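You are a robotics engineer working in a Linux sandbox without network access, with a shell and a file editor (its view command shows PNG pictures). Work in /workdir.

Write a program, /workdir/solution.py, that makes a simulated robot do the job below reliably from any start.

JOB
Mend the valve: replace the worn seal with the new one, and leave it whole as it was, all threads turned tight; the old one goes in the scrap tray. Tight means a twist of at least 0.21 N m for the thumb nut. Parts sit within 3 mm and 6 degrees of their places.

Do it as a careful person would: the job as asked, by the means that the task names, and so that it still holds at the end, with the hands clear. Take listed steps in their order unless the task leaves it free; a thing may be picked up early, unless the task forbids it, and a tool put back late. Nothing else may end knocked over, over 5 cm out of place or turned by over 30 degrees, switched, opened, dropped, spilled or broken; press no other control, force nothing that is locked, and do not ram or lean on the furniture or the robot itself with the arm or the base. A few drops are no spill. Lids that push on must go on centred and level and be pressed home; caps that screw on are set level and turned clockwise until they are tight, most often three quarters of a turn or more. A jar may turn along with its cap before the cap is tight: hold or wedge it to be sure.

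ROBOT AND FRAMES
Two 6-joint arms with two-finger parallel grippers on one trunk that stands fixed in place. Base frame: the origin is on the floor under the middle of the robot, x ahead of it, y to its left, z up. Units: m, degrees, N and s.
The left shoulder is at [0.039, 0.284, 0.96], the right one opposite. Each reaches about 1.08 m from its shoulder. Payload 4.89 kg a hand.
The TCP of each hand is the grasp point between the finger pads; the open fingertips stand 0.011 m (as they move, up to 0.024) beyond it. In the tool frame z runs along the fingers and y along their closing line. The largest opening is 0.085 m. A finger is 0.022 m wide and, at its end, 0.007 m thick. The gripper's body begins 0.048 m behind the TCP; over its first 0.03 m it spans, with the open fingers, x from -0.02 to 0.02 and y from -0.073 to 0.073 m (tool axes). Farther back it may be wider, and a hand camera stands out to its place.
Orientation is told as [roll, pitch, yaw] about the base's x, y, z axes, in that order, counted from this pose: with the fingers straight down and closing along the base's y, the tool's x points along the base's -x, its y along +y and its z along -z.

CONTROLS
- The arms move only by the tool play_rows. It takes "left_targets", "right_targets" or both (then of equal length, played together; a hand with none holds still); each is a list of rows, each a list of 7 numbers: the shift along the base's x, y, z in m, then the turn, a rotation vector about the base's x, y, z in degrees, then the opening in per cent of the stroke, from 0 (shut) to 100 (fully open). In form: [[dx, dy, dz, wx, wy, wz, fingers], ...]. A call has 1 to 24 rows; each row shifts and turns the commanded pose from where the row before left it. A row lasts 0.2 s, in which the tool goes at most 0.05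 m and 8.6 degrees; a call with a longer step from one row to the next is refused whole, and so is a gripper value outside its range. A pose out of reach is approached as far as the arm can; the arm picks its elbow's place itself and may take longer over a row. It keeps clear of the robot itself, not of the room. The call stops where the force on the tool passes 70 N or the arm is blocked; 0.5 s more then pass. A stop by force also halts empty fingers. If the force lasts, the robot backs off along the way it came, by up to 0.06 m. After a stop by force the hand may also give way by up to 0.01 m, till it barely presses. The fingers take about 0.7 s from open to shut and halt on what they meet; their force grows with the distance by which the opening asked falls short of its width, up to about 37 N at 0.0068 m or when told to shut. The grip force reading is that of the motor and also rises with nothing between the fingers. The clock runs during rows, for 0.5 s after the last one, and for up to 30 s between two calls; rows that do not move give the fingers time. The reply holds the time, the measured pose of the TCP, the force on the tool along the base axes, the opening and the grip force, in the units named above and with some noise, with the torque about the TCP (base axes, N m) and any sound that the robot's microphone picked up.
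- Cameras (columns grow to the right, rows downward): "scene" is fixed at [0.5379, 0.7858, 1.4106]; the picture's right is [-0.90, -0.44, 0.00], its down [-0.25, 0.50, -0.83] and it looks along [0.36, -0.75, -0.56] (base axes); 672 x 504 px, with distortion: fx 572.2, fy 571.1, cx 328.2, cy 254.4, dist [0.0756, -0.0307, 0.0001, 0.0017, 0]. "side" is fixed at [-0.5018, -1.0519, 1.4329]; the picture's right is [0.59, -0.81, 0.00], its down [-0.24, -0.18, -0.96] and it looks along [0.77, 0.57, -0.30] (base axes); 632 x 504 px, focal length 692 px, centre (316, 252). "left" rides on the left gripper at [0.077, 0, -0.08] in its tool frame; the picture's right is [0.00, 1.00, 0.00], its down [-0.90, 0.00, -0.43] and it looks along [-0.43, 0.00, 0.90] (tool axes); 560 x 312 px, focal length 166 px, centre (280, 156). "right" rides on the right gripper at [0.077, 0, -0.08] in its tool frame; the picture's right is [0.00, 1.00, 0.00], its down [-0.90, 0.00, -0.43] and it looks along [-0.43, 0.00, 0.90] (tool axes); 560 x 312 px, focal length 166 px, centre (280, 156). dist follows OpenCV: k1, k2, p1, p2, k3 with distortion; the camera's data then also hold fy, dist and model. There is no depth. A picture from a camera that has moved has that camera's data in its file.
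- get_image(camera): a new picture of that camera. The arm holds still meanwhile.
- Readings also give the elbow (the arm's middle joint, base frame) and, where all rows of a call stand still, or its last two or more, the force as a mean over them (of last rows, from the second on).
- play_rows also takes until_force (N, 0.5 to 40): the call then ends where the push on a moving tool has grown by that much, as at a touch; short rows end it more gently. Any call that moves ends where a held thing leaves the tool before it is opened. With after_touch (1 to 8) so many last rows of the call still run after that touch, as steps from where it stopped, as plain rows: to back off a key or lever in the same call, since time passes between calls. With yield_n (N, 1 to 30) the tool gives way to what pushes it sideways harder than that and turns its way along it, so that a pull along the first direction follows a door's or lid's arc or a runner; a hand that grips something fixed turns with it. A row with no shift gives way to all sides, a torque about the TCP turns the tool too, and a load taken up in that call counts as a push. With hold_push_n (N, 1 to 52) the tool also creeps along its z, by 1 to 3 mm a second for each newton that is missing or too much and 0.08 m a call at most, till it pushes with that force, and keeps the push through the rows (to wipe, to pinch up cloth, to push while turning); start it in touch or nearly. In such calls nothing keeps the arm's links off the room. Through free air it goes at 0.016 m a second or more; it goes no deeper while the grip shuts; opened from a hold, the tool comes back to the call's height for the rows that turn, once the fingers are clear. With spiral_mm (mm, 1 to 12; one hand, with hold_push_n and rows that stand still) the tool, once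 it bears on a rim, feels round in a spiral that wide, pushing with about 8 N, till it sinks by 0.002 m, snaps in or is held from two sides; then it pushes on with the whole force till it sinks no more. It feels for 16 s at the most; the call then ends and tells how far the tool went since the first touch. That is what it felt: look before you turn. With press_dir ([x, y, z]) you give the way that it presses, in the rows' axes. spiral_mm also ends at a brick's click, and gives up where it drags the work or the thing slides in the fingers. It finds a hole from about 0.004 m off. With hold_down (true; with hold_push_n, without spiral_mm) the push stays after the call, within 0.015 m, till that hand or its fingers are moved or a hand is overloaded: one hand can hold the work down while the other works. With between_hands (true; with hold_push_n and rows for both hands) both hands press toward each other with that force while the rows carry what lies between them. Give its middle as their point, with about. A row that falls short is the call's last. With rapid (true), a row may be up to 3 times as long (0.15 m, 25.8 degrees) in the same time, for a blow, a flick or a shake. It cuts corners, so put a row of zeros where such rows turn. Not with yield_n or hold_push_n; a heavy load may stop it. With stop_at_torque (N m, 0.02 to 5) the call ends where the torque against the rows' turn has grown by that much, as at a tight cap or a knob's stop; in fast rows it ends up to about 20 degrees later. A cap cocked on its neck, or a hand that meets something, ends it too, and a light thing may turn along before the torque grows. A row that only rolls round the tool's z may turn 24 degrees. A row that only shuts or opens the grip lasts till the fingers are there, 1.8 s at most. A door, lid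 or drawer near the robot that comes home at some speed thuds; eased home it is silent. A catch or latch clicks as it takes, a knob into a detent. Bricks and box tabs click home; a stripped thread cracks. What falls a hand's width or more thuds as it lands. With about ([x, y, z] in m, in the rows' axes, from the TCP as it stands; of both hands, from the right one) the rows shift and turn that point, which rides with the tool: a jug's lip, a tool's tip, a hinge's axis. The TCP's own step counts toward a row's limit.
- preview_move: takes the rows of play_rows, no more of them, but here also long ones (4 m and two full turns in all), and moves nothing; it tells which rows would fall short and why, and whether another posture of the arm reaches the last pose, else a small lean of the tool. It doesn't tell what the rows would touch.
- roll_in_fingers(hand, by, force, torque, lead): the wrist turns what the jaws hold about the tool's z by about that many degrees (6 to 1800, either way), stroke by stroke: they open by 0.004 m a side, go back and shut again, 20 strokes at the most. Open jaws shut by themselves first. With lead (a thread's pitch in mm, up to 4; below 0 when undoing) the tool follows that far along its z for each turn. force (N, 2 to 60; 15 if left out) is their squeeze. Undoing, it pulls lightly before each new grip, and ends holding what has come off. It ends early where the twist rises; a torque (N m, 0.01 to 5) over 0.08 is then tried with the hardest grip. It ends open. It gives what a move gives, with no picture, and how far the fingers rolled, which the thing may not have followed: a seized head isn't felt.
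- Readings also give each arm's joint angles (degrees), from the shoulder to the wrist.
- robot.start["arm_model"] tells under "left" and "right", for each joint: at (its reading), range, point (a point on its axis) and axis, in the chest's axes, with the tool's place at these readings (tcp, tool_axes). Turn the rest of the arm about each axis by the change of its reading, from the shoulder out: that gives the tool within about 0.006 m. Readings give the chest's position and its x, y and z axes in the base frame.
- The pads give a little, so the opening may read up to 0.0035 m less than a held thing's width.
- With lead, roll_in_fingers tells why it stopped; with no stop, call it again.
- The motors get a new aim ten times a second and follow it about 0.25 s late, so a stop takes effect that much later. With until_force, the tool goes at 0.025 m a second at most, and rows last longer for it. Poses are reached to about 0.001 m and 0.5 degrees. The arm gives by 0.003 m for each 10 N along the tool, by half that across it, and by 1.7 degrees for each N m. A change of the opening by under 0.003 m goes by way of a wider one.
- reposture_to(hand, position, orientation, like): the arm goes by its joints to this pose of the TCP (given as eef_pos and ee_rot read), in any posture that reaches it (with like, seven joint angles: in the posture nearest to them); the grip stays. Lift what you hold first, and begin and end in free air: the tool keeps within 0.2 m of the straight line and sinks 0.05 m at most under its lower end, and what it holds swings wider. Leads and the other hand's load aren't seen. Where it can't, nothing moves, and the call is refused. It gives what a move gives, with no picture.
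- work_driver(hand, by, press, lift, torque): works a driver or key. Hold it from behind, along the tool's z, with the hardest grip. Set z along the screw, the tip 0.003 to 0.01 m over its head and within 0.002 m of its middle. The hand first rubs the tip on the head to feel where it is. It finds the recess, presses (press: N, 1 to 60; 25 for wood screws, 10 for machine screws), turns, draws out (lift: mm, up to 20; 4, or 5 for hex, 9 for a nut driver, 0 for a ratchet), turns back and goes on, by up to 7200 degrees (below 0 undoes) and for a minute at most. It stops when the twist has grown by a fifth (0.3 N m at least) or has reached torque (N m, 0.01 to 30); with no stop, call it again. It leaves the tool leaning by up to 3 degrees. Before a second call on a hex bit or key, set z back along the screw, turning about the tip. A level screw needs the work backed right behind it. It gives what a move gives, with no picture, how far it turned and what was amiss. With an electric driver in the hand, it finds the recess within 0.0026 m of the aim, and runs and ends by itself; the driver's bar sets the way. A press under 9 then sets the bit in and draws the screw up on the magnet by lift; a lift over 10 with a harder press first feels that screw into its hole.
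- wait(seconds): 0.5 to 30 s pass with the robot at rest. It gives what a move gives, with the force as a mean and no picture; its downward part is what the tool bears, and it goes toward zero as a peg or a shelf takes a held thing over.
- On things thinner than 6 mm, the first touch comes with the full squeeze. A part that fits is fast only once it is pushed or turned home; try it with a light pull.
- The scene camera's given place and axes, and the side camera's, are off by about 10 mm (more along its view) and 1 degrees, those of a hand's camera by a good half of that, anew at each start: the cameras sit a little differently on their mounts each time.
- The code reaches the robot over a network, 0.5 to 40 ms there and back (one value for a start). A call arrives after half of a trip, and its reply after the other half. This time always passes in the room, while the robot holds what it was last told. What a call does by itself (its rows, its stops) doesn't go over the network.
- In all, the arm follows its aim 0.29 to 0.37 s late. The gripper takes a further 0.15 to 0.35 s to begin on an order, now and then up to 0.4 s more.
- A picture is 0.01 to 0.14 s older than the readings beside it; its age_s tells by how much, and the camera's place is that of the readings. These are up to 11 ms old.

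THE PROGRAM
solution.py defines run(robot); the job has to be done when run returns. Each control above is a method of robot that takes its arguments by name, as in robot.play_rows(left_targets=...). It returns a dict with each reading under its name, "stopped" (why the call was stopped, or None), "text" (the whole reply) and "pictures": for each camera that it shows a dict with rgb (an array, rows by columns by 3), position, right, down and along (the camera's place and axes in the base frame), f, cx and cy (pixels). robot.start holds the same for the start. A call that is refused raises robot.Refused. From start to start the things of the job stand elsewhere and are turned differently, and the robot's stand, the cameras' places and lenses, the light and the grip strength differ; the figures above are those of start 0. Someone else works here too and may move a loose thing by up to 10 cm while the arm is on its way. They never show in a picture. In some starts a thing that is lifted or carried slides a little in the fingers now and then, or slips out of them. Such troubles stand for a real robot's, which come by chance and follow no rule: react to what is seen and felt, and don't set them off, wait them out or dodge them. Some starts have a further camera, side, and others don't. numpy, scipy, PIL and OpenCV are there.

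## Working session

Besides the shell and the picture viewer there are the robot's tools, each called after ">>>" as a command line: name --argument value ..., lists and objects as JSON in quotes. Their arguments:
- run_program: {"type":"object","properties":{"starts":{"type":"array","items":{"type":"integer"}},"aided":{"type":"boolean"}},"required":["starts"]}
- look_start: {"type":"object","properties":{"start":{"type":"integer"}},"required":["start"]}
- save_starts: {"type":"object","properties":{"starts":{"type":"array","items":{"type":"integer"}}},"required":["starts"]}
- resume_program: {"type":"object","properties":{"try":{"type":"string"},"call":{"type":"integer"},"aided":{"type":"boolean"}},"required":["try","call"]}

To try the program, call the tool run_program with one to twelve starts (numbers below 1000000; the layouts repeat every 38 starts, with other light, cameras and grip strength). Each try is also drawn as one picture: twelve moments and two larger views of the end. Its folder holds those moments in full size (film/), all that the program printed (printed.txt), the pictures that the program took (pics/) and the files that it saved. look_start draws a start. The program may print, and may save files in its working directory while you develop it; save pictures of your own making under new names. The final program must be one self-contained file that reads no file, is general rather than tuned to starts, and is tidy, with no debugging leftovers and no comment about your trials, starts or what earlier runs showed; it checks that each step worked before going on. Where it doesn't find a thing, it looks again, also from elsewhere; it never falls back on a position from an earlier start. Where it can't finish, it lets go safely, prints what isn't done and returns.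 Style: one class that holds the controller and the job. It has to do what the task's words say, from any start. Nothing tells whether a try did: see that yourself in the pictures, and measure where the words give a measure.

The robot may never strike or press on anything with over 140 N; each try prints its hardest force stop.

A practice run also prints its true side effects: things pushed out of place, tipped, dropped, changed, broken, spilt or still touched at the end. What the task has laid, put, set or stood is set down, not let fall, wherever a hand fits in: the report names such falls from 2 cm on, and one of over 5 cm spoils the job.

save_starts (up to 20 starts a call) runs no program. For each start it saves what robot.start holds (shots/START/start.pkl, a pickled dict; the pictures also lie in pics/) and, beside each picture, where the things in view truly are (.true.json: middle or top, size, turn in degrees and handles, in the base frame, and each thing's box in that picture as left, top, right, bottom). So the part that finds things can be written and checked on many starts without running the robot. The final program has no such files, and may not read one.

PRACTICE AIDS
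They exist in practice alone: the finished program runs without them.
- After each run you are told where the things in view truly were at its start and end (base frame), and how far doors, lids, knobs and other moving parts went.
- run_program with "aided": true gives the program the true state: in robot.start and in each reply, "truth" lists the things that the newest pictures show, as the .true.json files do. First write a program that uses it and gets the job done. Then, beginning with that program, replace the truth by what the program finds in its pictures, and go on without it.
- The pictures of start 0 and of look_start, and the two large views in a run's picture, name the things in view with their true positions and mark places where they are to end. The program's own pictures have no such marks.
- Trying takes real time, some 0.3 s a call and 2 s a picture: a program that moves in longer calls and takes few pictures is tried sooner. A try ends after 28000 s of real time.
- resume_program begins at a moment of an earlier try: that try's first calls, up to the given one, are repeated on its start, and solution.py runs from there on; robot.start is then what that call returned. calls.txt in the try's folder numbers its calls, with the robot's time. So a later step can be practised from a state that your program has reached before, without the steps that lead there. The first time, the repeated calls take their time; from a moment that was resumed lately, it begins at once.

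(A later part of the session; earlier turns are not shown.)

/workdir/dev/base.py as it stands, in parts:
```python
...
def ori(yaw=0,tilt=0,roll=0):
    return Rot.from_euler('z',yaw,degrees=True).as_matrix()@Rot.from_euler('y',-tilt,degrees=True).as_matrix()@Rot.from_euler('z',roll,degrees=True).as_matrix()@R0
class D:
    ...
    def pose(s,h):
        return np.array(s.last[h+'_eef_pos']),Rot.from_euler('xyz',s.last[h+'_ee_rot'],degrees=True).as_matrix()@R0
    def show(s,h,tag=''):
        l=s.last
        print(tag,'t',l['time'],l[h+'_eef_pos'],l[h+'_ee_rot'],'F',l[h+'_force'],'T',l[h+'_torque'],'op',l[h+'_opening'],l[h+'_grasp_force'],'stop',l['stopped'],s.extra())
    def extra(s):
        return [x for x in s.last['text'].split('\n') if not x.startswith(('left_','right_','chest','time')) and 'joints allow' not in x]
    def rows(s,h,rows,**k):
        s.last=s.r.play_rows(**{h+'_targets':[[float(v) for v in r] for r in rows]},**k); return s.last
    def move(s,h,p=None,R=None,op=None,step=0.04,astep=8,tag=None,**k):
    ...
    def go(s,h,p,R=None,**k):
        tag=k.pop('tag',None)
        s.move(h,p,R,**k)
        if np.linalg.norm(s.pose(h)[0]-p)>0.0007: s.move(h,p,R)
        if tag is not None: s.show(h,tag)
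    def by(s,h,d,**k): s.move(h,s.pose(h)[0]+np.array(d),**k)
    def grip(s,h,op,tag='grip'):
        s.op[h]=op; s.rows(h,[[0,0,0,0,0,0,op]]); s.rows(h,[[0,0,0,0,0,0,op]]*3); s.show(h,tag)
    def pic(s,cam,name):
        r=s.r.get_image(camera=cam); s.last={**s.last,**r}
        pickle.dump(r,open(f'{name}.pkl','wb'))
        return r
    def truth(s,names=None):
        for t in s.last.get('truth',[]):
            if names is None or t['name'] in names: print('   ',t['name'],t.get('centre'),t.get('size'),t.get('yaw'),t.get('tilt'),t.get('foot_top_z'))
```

View /workdir/v1.png

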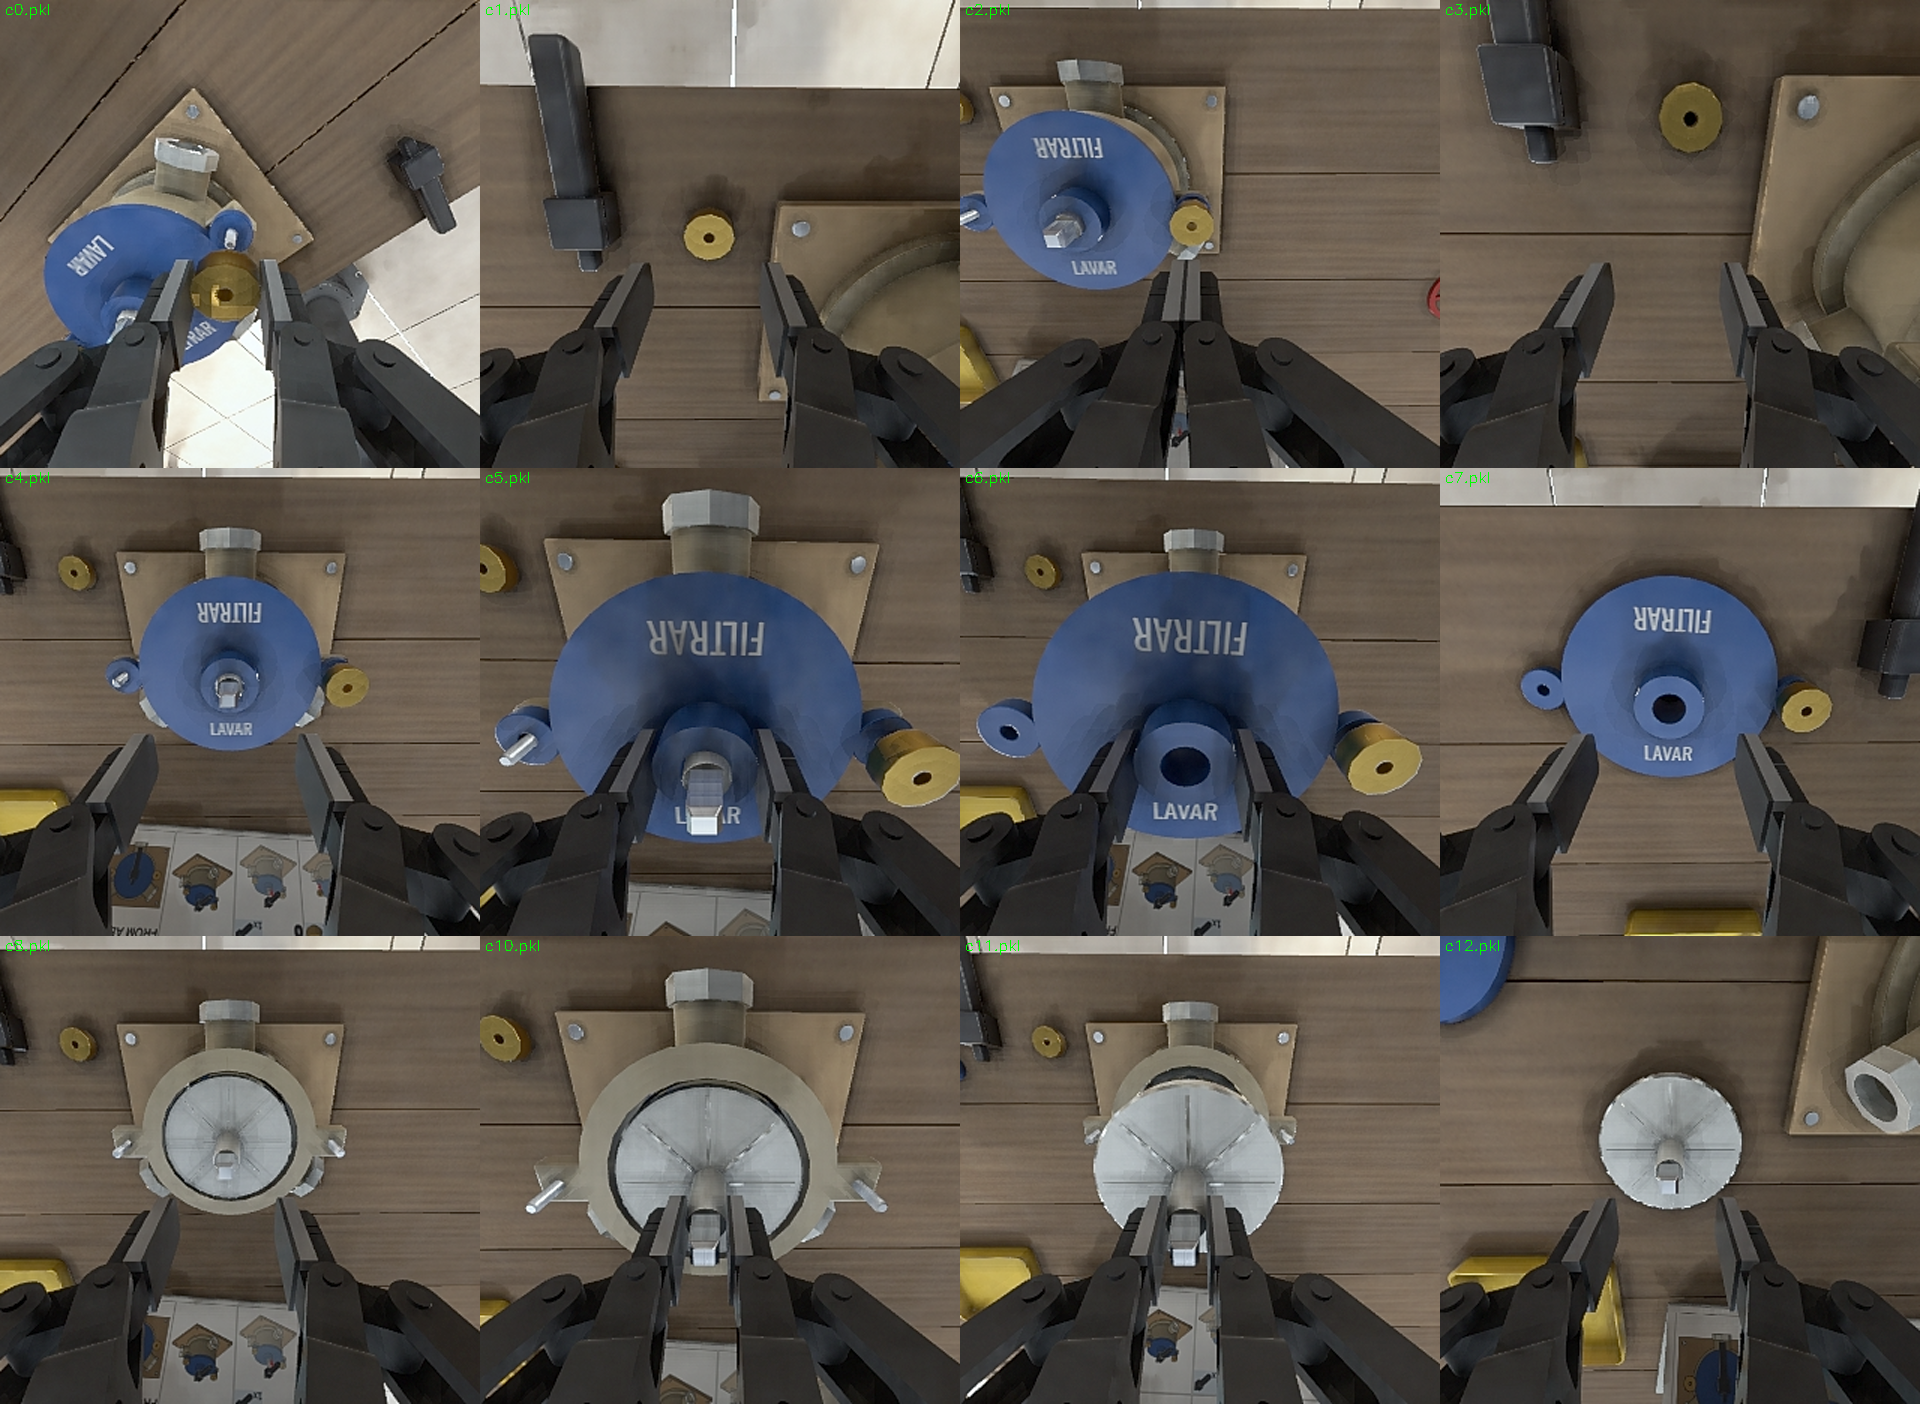

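View /workdir/v2.png

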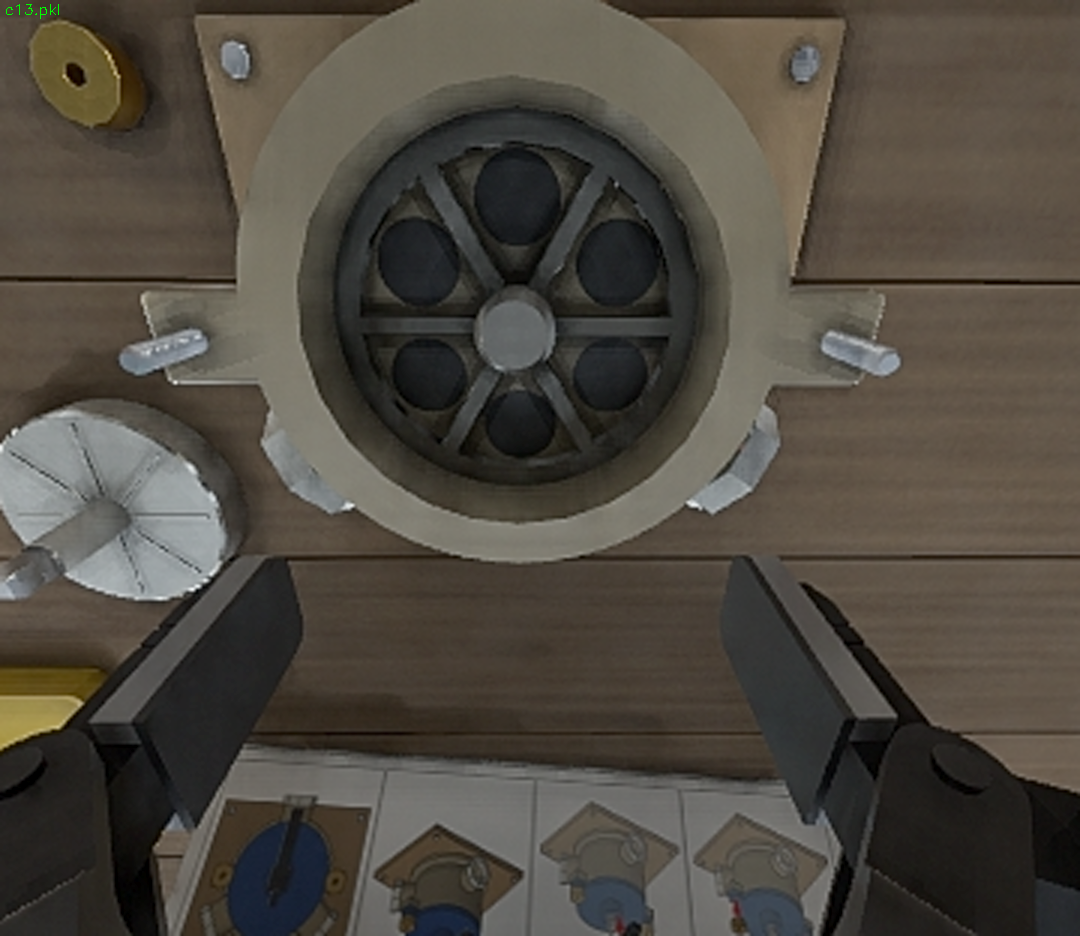

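```bash
cd /workdir; tail -1 runs/007_start0/calls.txt; python3 - <<'E'
import pickle,numpy as np
for s in range(40):
    st=pickle.load(open(f'shots/{s}/start.pkl','rb'))
    print(s,[(k,p['rgb'].shape[:2],p['f'],p['cx'],p['cy'],p.get('model'), None if 'dist' not in p else np.round(p['dist'],2).tolist()) for k,p in st['pictures'].items() if k in('left','right')][:1],np.round(st['pictures']['left']['position']-st['left_eef_pos'],4),st['pictures']['left']['along'],st['chest position']) if s<14 else None
print({(p['rgb'].shape,p['f'],p.get('model')) for s in range(40) for k,p in pickle.load(open(f'shots/{s}/start.pkl','rb'))['pictures'].items() if k in('left','right')})
E
sed -i "s/'stop',l\['stopped'\],s.extra())/'stop',(l['stopped'] or '')[:70],[x[:150] for x in s.extra() if x!=l['stopped']])/" dev/base.py
cat > dev/e4.py <<'E'
def run(robot):
    d=D(robot); h='right'
    V=np.array([0.75,-0.1,0])
    for tgt in ([0.75,-0.1,0.95],[0.73,-0.12,0.93],[0.75,-0.1,0.93]):
        d.move(h,tgt,ori(0),tag='mv')
        for i in range(2): d.rows(h,[[0,0,0,0,0,0,100]]*3); d.show(h,'  hold')
        for i in range(3): d.move(h,tgt,ori(0),tag='  fix')
    T=35
    d.go(h,V+[-0.012,0,0.93],ori(0,T),op=50,tag='tilt'); d.pic(h,'d0')
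    d.go(h,V+[-0.012,0,0.86],ori(0,T),tag='tilt'); 
    d.by(h,[0,0,-0.025],until_force=3,step=0.004,tag='down')
    d.by(h,[0,0,0.003]); d.pic(h,'d1'); d.pic('scene','d1s'); d.pic('side','d1t')
    d.grip(h,0); d.pic(h,'d2')
    d.by(h,[0,0,0.07],step=0.01,tag='up'); d.pic(h,'d3'); d.truth(['worn seal'])
    d.go(h,[0.95,-0.2,0.92],tag='via')
    d.go(h,[1.02,-0.43,0.90],tag='via')
    d.go(h,[1.02,-0.43,0.80],tag='over'); d.pic(h,'d4'); d.truth(['worn seal'])
    for x in (0.04,0.06,0.07,0.08,0.1): print(x,robot.preview_move(right_targets=[[x,0.2,-0.02,0,0,0,0]])['text'][:300])
    d.by(h,[0,0,-0.04],until_force=3,step=0.004,tag='down'); d.pic('side','d4t')
    d.grip(h,50); d.by(h,[0,0,0.06]); d.pic(h,'d5'); d.truth(['worn seal','scrap tray'])
    d.go(h,[0.7,-0.4,1.0],ori(0))
    h='left'
    S=np.array([0.906,0.36,0])
    d.go(h,S+[0.03,0,0.90],ori(-13),op=50); d.pic(h,'d6')
    d.go(h,S+[0,0,0.79],ori(-13),tag='over'); d.pic(h,'d7')
    d.go(h,S+[0,0,0.77],ori(-13),tag='at')
    d.grip(h,0); d.by(h,[0,0,0.15],tag='up'); d.pic(h,'d8'); d.truth(['new seal'])
    d.go(h,V+[0,0,0.92],ori(30)); d.pic(h,'d9'); d.truth(['new seal'])
    d.go(h,V+[0,0,0.88],ori(30),tag='over')
    d.by(h,[0,0,-0.05],until_force=3,step=0.004,tag='down')
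    d.grip(h,50); d.by(h,[0,0,0.06]); d.pic(h,'d10'); d.truth(['new seal'])
    d.go(h,[0.6,0.35,1.1],ori(0))
E
cat dev/base.py dev/e4.py > solution.py
```

```text
162 615.2 s get_image
0 [('right', (312, 560), 166.5, 280.0, 156.0, None, None)] [-0.0766  0.0003  0.0802] [ 4.314e-01 -3.000e-04 -9.022e-01] [-0.0001, 0.0001, 0.9601]
1 [('right', (312, 560), 166.5, 280.0, 156.0, None, None)] [-0.077  -0.0005  0.0804] [ 4.317e-01 -5.000e-04 -9.020e-01] [0.0001, 0.0001, 0.9599]
2 [('right', (312, 560), 166.5, 280.0, 156.0, None, None)] [-0.0773  0.0002  0.0802] [ 0.4287 -0.0026 -0.9035] [0.0, 0.0002, 0.9598]
3 [('right', (312, 560), 166.5, 280.0, 156.0, None, None)] [-0.0769  0.      0.0802] [ 4.294e-01 -2.000e-04 -9.032e-01] [-0.0, -0.0001, 0.96]
4 [('right', (312, 560), 166.5, 280.0, 156.0, None, None)] [-0.077  -0.0003  0.0803] [ 4.301e-01 -8.000e-04 -9.029e-01] [0.0, 0.0, 0.9599]
5 [('right', (312, 560), 166.5, 280.0, 156.0, None, None)] [-0.0772  0.0001  0.0805] [ 0.4309 -0.0022 -0.9024] [-0.0001, -0.0001, 0.9599]
6 [('right', (312, 560), 166.5, 280.0, 156.0, None, None)] [-0.0772  0.      0.0805] [ 4.288e-01  7.000e-04 -9.034e-01] [0.0, 0.0001, 0.9599]
7 [('right', (312, 560), 166.5, 280.0, 156.0, None, None)] [-0.0773  0.0003  0.0802] [ 4.300e-01 -6.000e-04 -9.028e-01] [-0.0, 0.0, 0.9602]
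8 [('right', (312, 560), 166.5, 280.0, 156.0, None, None)] [-0.0765  0.0001  0.0804] [ 0.4296 -0.0011 -0.903 ] [0.0001, -0.0001, 0.96]
9 [('right', (312, 560), 166.5, 280.0, 156.0, None, None)] [-0.0774  0.0003  0.0802] [ 0.4297 -0.0011 -0.903 ] [0.0, 0.0001, 0.96]
10 [('right', (312, 560), 166.5, 280.0, 156.0, None, None)] [-0.0769 -0.0005  0.0803] [ 4.313e-01  7.000e-04 -9.022e-01] [0.0001, -0.0002, 0.9599]
11 [('right', (312, 560), 166.5, 280.0, 156.0, None, None)] [-0.0764 -0.0001  0.0803] [ 4.297e-01 -2.000e-04 -9.030e-01] [0.0001, -0.0001, 0.96]
12 [('right', (312, 560), 166.5, 280.0, 156.0, None, None)] [-0.0767  0.      0.0801] [ 0.4319  0.001  -0.9019] [0.0001, -0.0, 0.9601]
13 [('right', (312, 560), 166.5, 280.0, 156.0, None, None)] [-0.0767  0.0001  0.0801] [ 4.302e-01 -7.000e-04 -9.028e-01] [-0.0002, 0.0, 0.96]
{((312, 560, 3), 166.5, None)}
```

>>> resume_program --try "007_start0" --call 161 --aided true

```text
start 0: the program ran to its end; ended at 688 s after 76 calls; force stops 0; side effects: none; picture: runs/008_start0/film.png
truly, at the start (base frame, m): new seal middle [0.906, 0.36, 0.75], turned 47.0 degrees; valve cover middle [0.75, -0.1, 0.854], turned -90.0 degrees; valve handle middle [0.722, -0.1, 0.886], turned -90.0 degrees; thumb nut middle [0.75, -0.02, 0.857], turned -90.0 degrees; thumb nut middle [0.75, -0.18, 0.857], turned -90.0 degrees; scrap tray top [1.04, -0.43, 0.744], turned -90.0 degrees
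truly, at the end (base frame, m): new seal middle [0.751, -0.101, 0.822], turned 90.0 degrees; valve rotor middle [0.849, -0.299, 0.777], turned -90.0 degrees; valve cover middle [0.7, -0.452, 0.754], turned -91.0 degrees; valve handle middle [0.64, -0.32, 0.751], turned -90.0 degrees; thumb nut middle [0.701, -0.371, 0.757], turned 80.0 degrees; thumb nut middle [0.678, -0.251, 0.748], turned 176.0 degrees; worn seal middle [1.032, -0.431, 0.754], turned -90.0 degrees; scrap tray top [1.04, -0.43, 0.744], turned -90.0 degrees; scrap tray middle [1.04, -0.43, 0.752], turned -90.0 degrees
[-0.2, -0.1, 0.0] T [-0.04, 0.03, 0.0] op 0.0219 37.0 stop  []
over t 650.7 [1.0193, -0.4306, 0.8] [0.1, -34.7, 0.1] F [0.0, -0.4, 0.6] T [-0.01, 0.0, -0.02] op 0.0219 37.3 stop  []
    worn seal [1.032, -0.431, 0.782] [0.106, 0.106, 0.02] -90.0 0 [0.771, 0.792]
0.04 every row is in reach
0.06 every row is in reach
0.07 right hand would fall short: row 1 (row 1: joint 3 at its end (1 is at the shoulder); short by 0.008 m and 0.0 degrees; another posture of the arm reaches the last pose)
0.08 right hand would fall short: row 1 (row 1: joint 3 at its end (1 is at the shoulder); short by 0.023 m and 0.0 degrees; no clear posture reaches the last pose from here)
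0.1 right hand would fall short: row 1 (row 1: joint 3 at its end (1 is at the shoulder); short by 0.053 m and 0.0 degrees; no clear posture reaches the last pose from here)
down t 653.4 [1.0195, -0.4309, 0.7724] [0.2, -34.7, 0.0] F [0.8, -1.0, 0.1] T [0.09, -0.05, -0.02] op 0.0219 36.3 stop stopped in row 10 (right hand): the force on the tool changed by as mu []
grip t 656.1 [1.0195, -0.4309, 0.7725] [0.2, -34.7, 0.0] F [0.3, 0.1, 0.1] T [0.01, 0.01, -0.01] op 0.0424 0.1 stop  []
    worn seal [1.032, -0.431, 0.754] [0.106, 0.106, 0.02] -90.0 0 [0.744, 0.764]
    scrap tray None [0.14, 0.14] -90.0 None None
    scrap tray [1.04, -0.43, 0.752] [0.15, 0.15, 0.025] -90.0 0 [0.74, 0.765]
over t 666.6 [0.9057, 0.3603, 0.7892] [0.1, 0.0, -12.8] F [0.0, 0.3, 0.5] T [0.0, 0.01, -0.02] op 0.0425 0.0 stop  []
at t 668.3 [0.906, 0.3605, 0.7691] [0.1, -0.1, -12.8] F [-0.5, 0.5, 0.3] T [0.0, 0.0, 0.0] op 0.0425 0.0 stop  []
grip t 670.9 [0.9055, 0.3601, 0.7692] [0.2, -0.1, -12.9] F [0.4, 0.4, 1.2] T [0.06, -0.02, 0.01] op 0.0216 37.5 stop  []
up t 672.3 [0.9062, 0.3604, 0.9199] [0.1, 0.0, -12.8] F [0.1, 0.9, -1.0] T [0.01, 0.03, -0.01] op 0.0216 37.0 stop  []
    new seal [0.907, 0.36, 0.901] [0.106, 0.106, 0.02] 47.0 0 [0.891, 0.911]
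    new seal [0.751, -0.1, 0.901] [0.106, 0.106, 0.02] 90.0 0 [0.891, 0.911]
over t 677.2 [0.7501, -0.0998, 0.8795] [-0.1, 0.0, 30.0] F [0.4, -0.9, -0.2] T [0.0, -0.01, 0.05] op 0.0216 36.1 stop  []
down t 680.1 [0.751, -0.1013, 0.8412] [0.0, 0.2, 30.0] F [0.0, -0.4, 1.8] T [0.05, 0.04, -0.04] op 0.0216 36.6 stop stopped in row 12 (left hand): the force on the tool changed by as muc []
grip t 682.6 [0.7502, -0.1017, 0.8413] [0.0, 0.2, 30.0] F [-0.1, 1.2, -0.3] T [0.01, 0.01, -0.01] op 0.0427 0.0 stop  []
    new seal [0.751, -0.101, 0.822] [0.106, 0.106, 0.02] 90.0 0 [0.812, 0.832]
```

```bash
cd /workdir; R=$(ls -d runs/* | tail -1); echo $R; head -30 $R/printed.txt | cut -c1-200
```

```text
runs/008_start0
mv t 614.5 [0.75, -0.0981, 0.9494] [0.3, 0.1, -0.1] F [-0.8, 0.0, -0.8] T [-0.01, 0.0, -0.01] op 0.0852 0.1 stop  []
  hold t 615.7 [0.7502, -0.0981, 0.9496] [0.3, 0.2, 0.0] F [-0.6, 0.2, -0.6] T [-0.04, 0.02, 0.0] op 0.0852 0.0 stop  []
  hold t 617.0 [0.7502, -0.0981, 0.9496] [0.3, 0.2, 0.0] F [-0.2, -0.5, 0.8] T [0.02, 0.0, 0.01] op 0.0852 0.0 stop  []
  fix t 617.8 [0.7498, -0.0994, 0.9506] [-0.2, 0.0, 0.0] F [-0.6, 0.9, -0.3] T [0.02, 0.03, 0.01] op 0.0852 0.0 stop  []
  fix t 618.6 [0.7503, -0.1002, 0.9495] [-0.2, 0.0, 0.0] F [0.5, -0.2, 0.2] T [-0.02, -0.03, -0.01] op 0.0852 0.0 stop  []
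  fix t 619.4 [0.7503, -0.1003, 0.9495] [0.5, -0.3, 0.0] F [-0.7, -0.2, -0.2] T [0.02, 0.0, 0.0] op 0.0852 0.1 stop  []
mv t 620.4 [0.7287, -0.1218, 0.9297] [-0.2, 0.1, 0.0] F [-0.7, -1.4, 0.3] T [-0.01, 0.0, -0.02] op 0.0852 0.1 stop  []
  hold t 621.6 [0.7288, -0.1216, 0.9296] [-0.2, 0.1, -0.1] F [0.5, 0.6, 0.1] T [0.01, -0.02, -0.01] op 0.0852 0.1 stop  []
  hold t 622.8 [0.7288, -0.1216, 0.9296] [-0.2, 0.1, -0.1] F [-0.3, 0.0, 0.6] T [0.01, -0.01, -0.01] op 0.0852 0.1 stop  []
  fix t 623.6 [0.7302, -0.1199, 0.9299] [-0.2, 0.1, 0.0] F [-0.4, -0.6, -0.8] T [0.0, 0.0, 0.01] op 0.0852 0.0 stop  []
  fix t 624.4 [0.73, -0.1198, 0.9295] [0.4, -0.1, 0.0] F [0.3, 0.4, -0.2] T [-0.03, 0.0, 0.01] op 0.0852 0.1 stop  []
  fix t 625.2 [0.7303, -0.1197, 0.9307] [-0.2, 0.1, 0.0] F [0.3, 0.7, -0.1] T [0.0, 0.0, 0.04] op 0.0852 0.0 stop  []
mv t 626.0 [0.7486, -0.1006, 0.9298] [-0.3, 0.2, -0.1] F [0.1, 0.0, -0.2] T [0.0, -0.01, 0.0] op 0.0852 0.2 stop  []
  hold t 627.2 [0.7487, -0.1006, 0.9299] [-0.2, 0.1, 0.0] F [0.2, 0.5, 0.2] T [-0.02, -0.02, -0.04] op 0.0852 0.1 stop  []
  hold t 628.5 [0.7487, -0.1006, 0.9298] [-0.2, 0.1, 0.0] F [-0.3, 0.7, 0.5] T [0.01, 0.03, 0.01] op 0.0852 0.1 stop  []
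  fix t 629.3 [0.7501, -0.0998, 0.9296] [0.4, -0.1, 0.0] F [-0.4, -0.1, 0.8] T [0.02, -0.02, -0.01] op 0.0852 0.0 stop  []
  fix t 630.1 [0.7501, -0.0999, 0.9297] [-0.2, 0.1, 0.0] F [-0.3, -0.3, -0.3] T [0.01, -0.02, 0.02] op 0.0852 0.1 stop  []
  fix t 630.9 [0.7502, -0.0997, 0.9308] [-0.2, 0.1, 0.0] F [0.1, 0.6, 0.8] T [0.0, 0.0, -0.03] op 0.0852 0.0 stop  []
tilt t 633.3 [0.7377, -0.1, 0.9293] [0.3, -35.0, 0.0] F [0.7, -0.9, 0.1] T [-0.01, -0.03, 0.0] op 0.0422 0.0 stop  []
tilt t 635.2 [0.7378, -0.101, 0.8596] [0.0, -34.7, 0.1] F [-0.1, -0.5, -0.9] T [-0.01, 0.0, 0.06] op 0.0422 0.1 stop  []
down t 637.4 [0.7378, -0.1018, 0.8371] [0.0, -34.6, 0.1] F [-0.2, 0.5, 0.2] T [-0.01, 0.02, 0.0] op 0.0422 0.0 stop stopped in row 7 (right hand): the force on the tool changed by as muc []
grip t 640.9 [0.7379, -0.1019, 0.8405] [0.2, -34.7, 0.0] F [-0.5, 0.7, 1.1] T [0.03, 0.02, -0.02] op 0.0219 37.1 stop  []
up t 643.2 [0.7384, -0.1014, 0.9108] [0.1, -34.6, 0.0] F [0.2, 0.4, -0.9] T [0.01, -0.01, 0.01] op 0.0219 37.0 stop  []
    worn seal [0.751, -0.101, 0.892] [0.106, 0.106, 0.02] -90.0 0 [0.882, 0.902]
via t 645.8 [0.9505, -0.1992, 0.9192] [0.1, -34.6, 0.0] F [-0.1, -0.2, -0.9] T [-0.01, 0.0, -0.01] op 0.0219 37.0 stop  []
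via t 648.7 [1.0184, -0.4295, 0.8994] [0.1, -34.7, 0.1] F [-0.2, -0.1, 0.0] T [-0.04, 0.03, 0.0] op 0.0219 37.0 stop  []
over t 650.7 [1.0193, -0.4306, 0.8] [0.1, -34.7, 0.1] F [0.0, -0.4, 0.6] T [-0.01, 0.0, -0.02] op 0.0219 37.3 stop  []
    worn seal [1.032, -0.431, 0.782] [0.106, 0.106, 0.02] -90.0 0 [0.771, 0.792]
0.04 every row is in reach
0.06 every row is in reach
```

```bash
cd /workdir; tail -1 runs/008_start0/calls.txt
cat >> dev/base.py <<'E'
    def fine(s,h,p,R=None,tag=None,tol=0.0003):
        s.move(h,p,R)
        for i in range(4):
            if np.linalg.norm((s.pose(h)[0]-p)[:2])<tol: break
            s.move(h,p,R if i==0 else None)
        if tag: s.show(h,tag)
    def play(s,h,name,f=3,turn=False):
        p0,R=s.pose(h); out=[]
        for dv in ([1,0,0],[-1,0,0],[0,1,0],[0,-1,0]):
            s.rows(h,[[*(np.array(dv)*0.0005),0,0,0,s.op[h]]]*12,until_force=f)
            out.append((round(float((s.pose(h)[0]-p0)@dv*1000),1),round(float(np.array(s.last[h+'_force'])@dv),1)))
            s.fine(h,p0)
        print('play',name,out)
    def find(s,name,near=None):
        c=[t for t in s.last['truth'] if t['name']==name and 'centre' in t]
        if near is not None: c.sort(key=lambda t:np.linalg.norm(np.array(t['centre'][:2])-near[:2]))
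        return c[0]
E
cat > dev/e5.py <<'E'
def run(robot):
    d=D(robot); h='right'
    V=np.array([0.75,-0.1,0])
    # loose nut from the cover's ear to the table
    d.go(h,[0.701,-0.371,0.86],ori(0),op=55); d.fine(h,np.array([0.701,-0.371,0.7755]),ori(0)); d.grip(h,0)
    d.by(h,[0,0,0.06]); d.go(h,[0.75,-0.27,0.835]); d.go(h,[0.75,-0.27,0.78]); d.by(h,[0,0,-0.03],until_force=3,step=0.004,tag='down'); d.grip(h,55); d.by(h,[0,0,0.1])
    # rotor
    P=np.array([0.849,-0.299,0])
    d.go(h,P+[0.06,0,0.88],ori(0),op=40); d.pic(h,'e0'); d.truth(['valve rotor'])
    d.go(h,P+[0,0,0.86]); d.fine(h,P+[0,0,0.8195],ori(0)); d.grip(h,0)
    d.by(h,[0,0,0.13]); d.go(h,V+[0,0,0.95],ori(0)); d.pic(h,'e1'); d.truth(['valve rotor'])
    d.fine(h,V+[0,0,0.925],ori(0),tag='over')
    d.by(h,[0,0,-0.04],until_force=3,step=0.004,tag='down'); d.pic(h,'e2'); d.truth(['valve rotor','new seal'])
    d.by(h,[0,0,0.002]); d.play(h,'rotor')
    d.fine(h,V+[0,0,0.8985]); d.by(h,[0,0,-0.01],until_force=3,step=0.002,tag='down')
    d.grip(h,40); d.by(h,[0,0,0.06]); d.pic(h,'e3'); d.truth(['valve rotor','new seal'])
    # cover
    P=np.array([0.7,-0.452,0])
    d.go(h,P+[0.06,0,0.95],ori(0),op=70); d.go(h,P+[0.06,0,0.83]); d.pic(h,'e4'); c=d.find('valve cover'); d.truth(['valve cover'])
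    P[:2]=c['centre'][:2]
    d.go(h,P+[0,0,0.83]); d.fine(h,P+[0,0,0.775],ori(c['yaw']+90)); d.grip(h,0)
    d.by(h,[0,0,0.17]); d.go(h,V+[0,0,0.945],ori(0)); d.pic(h,'e5'); d.truth(['valve cover']); c=d.find('valve cover')
    R=ori(-(c['yaw']+90))
    d.fine(h,V+[0,0,0.935],R,tag='over')
    for z in (0.92,0.91,0.90,0.893,0.886,0.878,0.872):
        d.move(h,V+[0,0,z],until_force=4,step=0.003,tag='down')
        if d.last['stopped']: break
        if z in(0.90,0.886): d.play(h,f'cover{z}')
    d.pic(h,'e6'); d.truth(['valve cover','valve rotor'])
E
cat dev/base.py dev/e5.py > solution.py
```

```text
237 687.9 s play_rows
```

>>> resume_program --try "008_start0" --call 237 --aided true

```text
start 0: the program ran to its end; ended at 787 s after 94 calls; force stops 0; side effects: valve cover is still touched; picture: runs/009_start0/film.png
truly, at the start (base frame, m): new seal middle [0.906, 0.36, 0.75], turned 47.0 degrees; valve cover middle [0.75, -0.1, 0.854], turned -90.0 degrees; valve handle middle [0.722, -0.1, 0.886], turned -90.0 degrees; thumb nut middle [0.75, -0.02, 0.857], turned -90.0 degrees; thumb nut middle [0.75, -0.18, 0.857], turned -90.0 degrees; scrap tray top [1.04, -0.43, 0.744], turned -90.0 degrees
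truly, at the end (base frame, m): new seal middle [0.75, -0.1, 0.822], turned 90.0 degrees; valve rotor middle [0.749, -0.1, 0.854], turned -90.0 degrees; valve cover middle [0.75, -0.101, 0.889], turned -90.0 degrees; valve handle middle [0.64, -0.32, 0.751], turned -90.0 degrees; thumb nut middle [0.75, -0.268, 0.748], turned 79.0 degrees; thumb nut middle [0.678, -0.251, 0.748], turned 176.0 degrees; worn seal middle [1.032, -0.431, 0.754], turned -93.0 degrees; scrap tray top [1.04, -0.43, 0.744], turned -90.0 degrees; leaflet middle [1.156, -0.106, 0.873], turned -96.0 degrees
p 0.0285 37.0 stop stopped in row 6 (right hand): the force on the tool changed by as muc []
grip t 706.2 [0.7504, -0.2685, 0.7667] [0.2, 0.0, -0.3] F [0.6, 0.9, 0.2] T [0.0, 0.02, 0.01] op 0.0463 0.0 stop  []
    valve rotor [0.849, -0.299, 0.777] [0.104, 0.104, 0.075] -90.0 0 [0.74, 0.815]
grip t 716.0 [0.8493, -0.2989, 0.8214] [0.1, 0.1, 0.2] F [0.1, -0.3, 5.8] T [-0.04, -0.51, 0.0] op 0.0108 36.7 stop  []
    valve rotor [0.75, -0.1, 0.907] [0.104, 0.104, 0.075] -90.0 1 [0.868, 0.945]
over t 722.5 [0.7501, -0.1, 0.9248] [-0.3, 0.0, 0.2] F [0.0, 0.1, -0.5] T [0.0, 0.0, -0.01] op 0.0108 36.8 stop  []
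down t 724.9 [0.7518, -0.1015, 0.8985] [-0.2, 0.0, 0.2] F [-0.2, -0.1, 0.7] T [0.08, 0.04, 0.02] op 0.0108 36.9 stop stopped in row 9 (right hand): the force on the tool changed by as muc []
    new seal [0.751, -0.101, 0.822] [0.106, 0.106, 0.02] 89.0 0 [0.812, 0.832]
    valve rotor [0.751, -0.102, 0.855] [0.104, 0.104, 0.075] -90.0 0 [0.817, 0.892]
play rotor [(2.6, -1.4), (3.7, -1.6), (3.5, -2.2), (2.7, -1.2)]
down t 754.9 [0.7501, -0.1003, 0.8985] [-0.2, 0.0, 0.2] F [1.1, -1.2, 0.6] T [0.07, 0.0, -0.01] op 0.0108 37.0 stop stopped in row 3 (right hand): the force on the tool changed by as muc []
grip t 757.5 [0.7495, -0.0994, 0.8983] [-0.2, 0.0, 0.2] F [0.8, 0.1, -0.2] T [-0.02, -0.01, 0.05] op 0.0343 0.1 stop  []
    new seal [0.75, -0.1, 0.822] [0.106, 0.106, 0.02] 90.0 0 [0.812, 0.832]
    valve rotor [0.749, -0.1, 0.855] [0.104, 0.104, 0.075] -90.0 0 [0.817, 0.892]
    valve cover [0.7, -0.452, 0.754] [0.187, 0.136, 0.029] -91.0 0 [0.74, 0.769]
grip t 772.9 [0.6996, -0.4528, 0.7756] [0.1, 0.0, -0.9] F [0.4, -0.5, 0.5] T [0.01, -0.11, 0.07] op 0.0398 36.2 stop  []
    valve cover [0.751, -0.1, 0.925] [0.187, 0.136, 0.029] -90.0 0 [0.91, 0.94]
over t 782.2 [0.7502, -0.0995, 0.9352] [-0.1, -0.1, 0.0] F [0.2, 0.5, -1.0] T [-0.01, -0.02, 0.03] op 0.0398 36.6 stop  []
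down t 784.0 [0.7503, -0.0997, 0.9198] [-0.1, -0.1, 0.0] F [-0.1, 0.1, -1.6] T [0.01, 0.0, 0.05] op 0.0398 36.2 stop  []
down t 785.4 [0.7495, -0.1, 0.9097] [-0.1, -0.1, 0.0] F [-1.0, -0.6, -2.0] T [-0.03, 0.0, 0.0] op 0.0398 36.8 stop  []
down t 786.5 [0.7499, -0.1004, 0.9095] [-0.1, -0.1, 0.0] F [-0.5, 0.1, -0.7] T [-0.02, -0.02, 0.0] op 0.0398 36.5 stop stopped in row 3 (right hand): the force on the tool changed by as muc []
    valve rotor [0.749, -0.1, 0.854] [0.104, 0.104, 0.075] -90.0 0 [0.817, 0.892]
    valve cover [0.75, -0.101, 0.889] [0.187, 0.136, 0.029] -90.0 0 [0.874, 0.903]
```

```bash
cd /workdir; R=$(ls -d runs/* | tail -1); echo $R; head -20 $R/printed.txt | cut -c1-200; tail -1 $R/calls.txt
```

```text
runs/009_start0
grip t 697.0 [0.7012, -0.3718, 0.7758] [0.2, 0.0, -0.3] F [-0.1, -0.6, 0.0] T [0.03, 0.0, -0.01] op 0.0285 36.6 stop  []
down t 703.6 [0.7504, -0.2684, 0.7667] [0.2, 0.0, -0.3] F [0.1, -0.3, 0.7] T [0.01, 0.0, -0.01] op 0.0285 37.0 stop stopped in row 6 (right hand): the force on the tool changed by as muc []
grip t 706.2 [0.7504, -0.2685, 0.7667] [0.2, 0.0, -0.3] F [0.6, 0.9, 0.2] T [0.0, 0.02, 0.01] op 0.0463 0.0 stop  []
    valve rotor [0.849, -0.299, 0.777] [0.104, 0.104, 0.075] -90.0 0 [0.74, 0.815]
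grip t 716.0 [0.8493, -0.2989, 0.8214] [0.1, 0.1, 0.2] F [0.1, -0.3, 5.8] T [-0.04, -0.51, 0.0] op 0.0108 36.7 stop  []
    valve rotor [0.75, -0.1, 0.907] [0.104, 0.104, 0.075] -90.0 1 [0.868, 0.945]
over t 722.5 [0.7501, -0.1, 0.9248] [-0.3, 0.0, 0.2] F [0.0, 0.1, -0.5] T [0.0, 0.0, -0.01] op 0.0108 36.8 stop  []
down t 724.9 [0.7518, -0.1015, 0.8985] [-0.2, 0.0, 0.2] F [-0.2, -0.1, 0.7] T [0.08, 0.04, 0.02] op 0.0108 36.9 stop stopped in row 9 (right hand): the force on the tool changed by as muc []
    new seal [0.751, -0.101, 0.822] [0.106, 0.106, 0.02] 89.0 0 [0.812, 0.832]
    valve rotor [0.751, -0.102, 0.855] [0.104, 0.104, 0.075] -90.0 0 [0.817, 0.892]
play rotor [(2.6, -1.4), (3.7, -1.6), (3.5, -2.2), (2.7, -1.2)]
down t 754.9 [0.7501, -0.1003, 0.8985] [-0.2, 0.0, 0.2] F [1.1, -1.2, 0.6] T [0.07, 0.0, -0.01] op 0.0108 37.0 stop stopped in row 3 (right hand): the force on the tool changed by as muc []
grip t 757.5 [0.7495, -0.0994, 0.8983] [-0.2, 0.0, 0.2] F [0.8, 0.1, -0.2] T [-0.02, -0.01, 0.05] op 0.0343 0.1 stop  []
    new seal [0.75, -0.1, 0.822] [0.106, 0.106, 0.02] 90.0 0 [0.812, 0.832]
    valve rotor [0.749, -0.1, 0.855] [0.104, 0.104, 0.075] -90.0 0 [0.817, 0.892]
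    valve cover [0.7, -0.452, 0.754] [0.187, 0.136, 0.029] -91.0 0 [0.74, 0.769]
grip t 772.9 [0.6996, -0.4528, 0.7756] [0.1, 0.0, -0.9] F [0.4, -0.5, 0.5] T [0.01, -0.11, 0.07] op 0.0398 36.2 stop  []
    valve cover [0.751, -0.1, 0.925] [0.187, 0.136, 0.029] -90.0 0 [0.91, 0.94]
over t 782.2 [0.7502, -0.0995, 0.9352] [-0.1, -0.1, 0.0] F [0.2, 0.5, -1.0] T [-0.01, -0.02, 0.03] op 0.0398 36.6 stop  []
down t 784.0 [0.7503, -0.0997, 0.9198] [-0.1, -0.1, 0.0] F [-0.1, 0.1, -1.6] T [0.01, 0.0, 0.05] op 0.0398 36.2 stop  []
331 786.5 s get_image
```

```bash
cd /workdir; cat > dev/e6.py <<'E'
def run(robot):
    d=D(robot); h='right'
    V=np.array([0.75,-0.1,0])
    d.rows(h,[[0,0,0,0,0,0,0]]*3,hold_push_n=8,spiral_mm=3); d.show(h,'spiral'); print(d.extra())
    d.pic(h,'f0'); d.truth(['valve cover','valve rotor'])
    if d.pose(h)[0][2]>0.88:
        d.rows(h,[[0,0,0,0,0,0,0]]*3,hold_push_n=8,spiral_mm=3); d.show(h,'spiral'); print(d.extra())
        d.pic(h,'f1'); d.truth(['valve cover','valve rotor'])
    d.by(h,[0,0,0.005],tag='up'); d.play(h,'cover',4)
    d.by(h,[0,0,-0.01],until_force=4,step=0.002,tag='down')
    d.grip(h,70); d.by(h,[0,0,0.07]); d.pic(h,'f2'); d.truth(['valve cover','valve rotor'])
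    for P,N in ((np.array([0.678,-0.251,0]),V+[0,-0.08,0]),):
        d.go(h,P+[0.07,0,0.94],ori(0),op=55); d.go(h,P+[0.07,0,0.80]); d.pic(h,'f3'); P[:2]=d.find('thumb nut',P)['centre'][:2]
        d.go(h,P+[0,0,0.80]); d.fine(h,P+[0,0,0.7665],ori(0)); d.grip(h,0); d.by(h,[0,0,0.14])
        d.go(h,N+[0,0,0.905],ori(0)); d.pic(h,'f4'); d.truth(['thumb nut'])
        d.fine(h,N+[0,0,0.893],ori(0),tag='over')
        d.by(h,[0,0,-0.02],until_force=3,step=0.002,tag='down'); d.pic(h,'f5'); d.truth(['thumb nut'])
        d.by(h,[0,0,0.001]); d.play(h,'nut',4)
        d.by(h,[0,0,-0.01],until_force=3,step=0.002,tag='down')
        for i in range(5):
            d.last=robot.roll_in_fingers(hand=h,by=1800,force=20,lead=1.0,torque=0.3); d.show(h,'roll'); d.pic(h,f'f6_{i}'); d.truth(['thumb nut'])
            if d.last['stopped']: print(d.last['text']); break
E
cat dev/base.py dev/e6.py > solution.py
```

```text
(no output)
```

>>> resume_program --try "009_start0" --call 330 --aided true

```text
start 0: the program ran to its end; ended at 1053 s after 79 calls; force stops 0; side effects: none; picture: runs/010_start0/film.png
truly, at the start (base frame, m): new seal middle [0.906, 0.36, 0.75], turned 47.0 degrees; valve cover middle [0.75, -0.1, 0.854], turned -90.0 degrees; valve handle middle [0.722, -0.1, 0.886], turned -90.0 degrees; thumb nut middle [0.75, -0.02, 0.857], turned -90.0 degrees; thumb nut middle [0.75, -0.18, 0.857], turned -90.0 degrees; scrap tray top [1.04, -0.43, 0.744], turned -90.0 degrees
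truly, at the end (base frame, m): new seal middle [0.75, -0.1, 0.822], turned 90.0 degrees; valve rotor middle [0.75, -0.1, 0.855], turned -90.0 degrees; valve cover middle [0.75, -0.099, 0.855], turned -90.0 degrees; valve handle middle [0.64, -0.32, 0.751], turned -90.0 degrees; thumb nut middle [0.75, -0.268, 0.748], turned 79.0 degrees; thumb nut middle [0.75, -0.18, 0.857], turned 113.0 degrees; worn seal middle [1.032, -0.431, 0.754], turned -93.0 degrees; scrap tray top [1.04, -0.43, 0.744], turned -90.0 degrees; scrap tray middle [1.04, -0.43, 0.752], turned -90.0 degrees; leaflet middle [1.156, -0.106, 0.873], turned -96.0 degrees
8893] [-0.1, -0.1, 0.1] F [-1.0, -0.3, -0.3] T [0.0, 0.01, 0.0] op 0.0287 36.7 stop stopped in row 5 (right hand): the force on the tool changed by as muc []
    thumb nut [0.75, -0.268, 0.748] [0.029, 0.029, 0.017] 79.0 0 [0.74, 0.757]
    thumb nut [0.749, -0.179, 0.871] [0.029, 0.029, 0.017] 177.0 1 [0.863, 0.88]
play nut [(5.8, 0.2), (5.8, 0.9), (6.6, 1.3), (6.1, 0.3)]
down t 865.2 [0.7507, -0.1804, 0.8811] [-0.1, -0.2, 0.1] F [0.6, -0.7, -0.4] T [0.02, -0.04, 0.0] op 0.0287 36.7 stop stopped in row 6 (right hand): the force on the tool changed by as muc []
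roll t 929.6 [0.7499, -0.1804, 0.8776] [-0.6, -0.5, -140.0] F [-0.4, -0.3, -0.3] T [0.01, -0.01, -0.01] op 0.0425 0.0 stop  ['fingers rolled: 1040.0', 'strokes: 7']
    thumb nut [0.75, -0.268, 0.748] [0.029, 0.029, 0.017] 79.0 0 [0.74, 0.757]
    thumb nut [0.75, -0.18, 0.86] [0.029, 0.029, 0.017] -146.0 0 [0.852, 0.869]
roll t 992.4 [0.7501, -0.1803, 0.8744] [-0.6, -0.1, -140.4] F [-0.3, 1.1, 0.2] T [-0.01, -0.01, -0.01] op 0.0432 0.1 stop  ['fingers rolled: 900.0', 'strokes: 6']
    thumb nut [0.75, -0.268, 0.748] [0.029, 0.029, 0.017] 79.0 0 [0.74, 0.757]
    thumb nut [0.75, -0.18, 0.858] [0.029, 0.029, 0.017] 29.0 0 [0.849, 0.866]
roll t 1028.1 [0.7498, -0.1805, 0.8735] [0.4, 0.2, 6.6] F [0.0, 0.1, 0.3] T [-0.01, -0.02, -0.03] op 0.043 0.1 stop the twist at the wrist rose to the torque asked for ['fingers rolled: 261.0', 'strokes: 4', 'stopped: the twist at the wrist rose to the torque asked for']
    thumb nut [0.75, -0.268, 0.748] [0.029, 0.029, 0.017] 79.0 0 [0.74, 0.757]
    thumb nut [0.75, -0.18, 0.857] [0.029, 0.029, 0.017] 118.0 0 [0.849, 0.866]
roll t 1040.1 [0.7501, -0.1805, 0.8736] [0.2, 0.2, 4.5] F [0.0, -1.1, -0.8] T [0.01, 0.0, 0.02] op 0.0408 0.0 stop the twist at the wrist rose to the torque asked for ['fingers rolled: 0.0', 'strokes: 2', 'stopped: the twist at the wrist rose to the torque asked for']
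    thumb nut [0.75, -0.268, 0.748] [0.029, 0.029, 0.017] 79.0 0 [0.74, 0.757]
    thumb nut [0.75, -0.18, 0.857] [0.029, 0.029, 0.017] 116.0 0 [0.849, 0.866]
roll t 1052.6 [0.7503, -0.1805, 0.8736] [0.2, 0.2, 2.4] F [0.2, 0.0, 0.1] T [0.02, 0.01, -0.03] op 0.0408 0.2 stop the twist at the wrist rose to the torque asked for ['fingers rolled: 0.0', 'strokes: 2', 'stopped: the twist at the wrist rose to the torque asked for']
    thumb nut [0.75, -0.268, 0.748] [0.029, 0.029, 0.017] 79.0 0 [0.74, 0.757]
    thumb nut [0.75, -0.18, 0.857] [0.029, 0.029, 0.017] 113.0 0 [0.849, 0.866]
```

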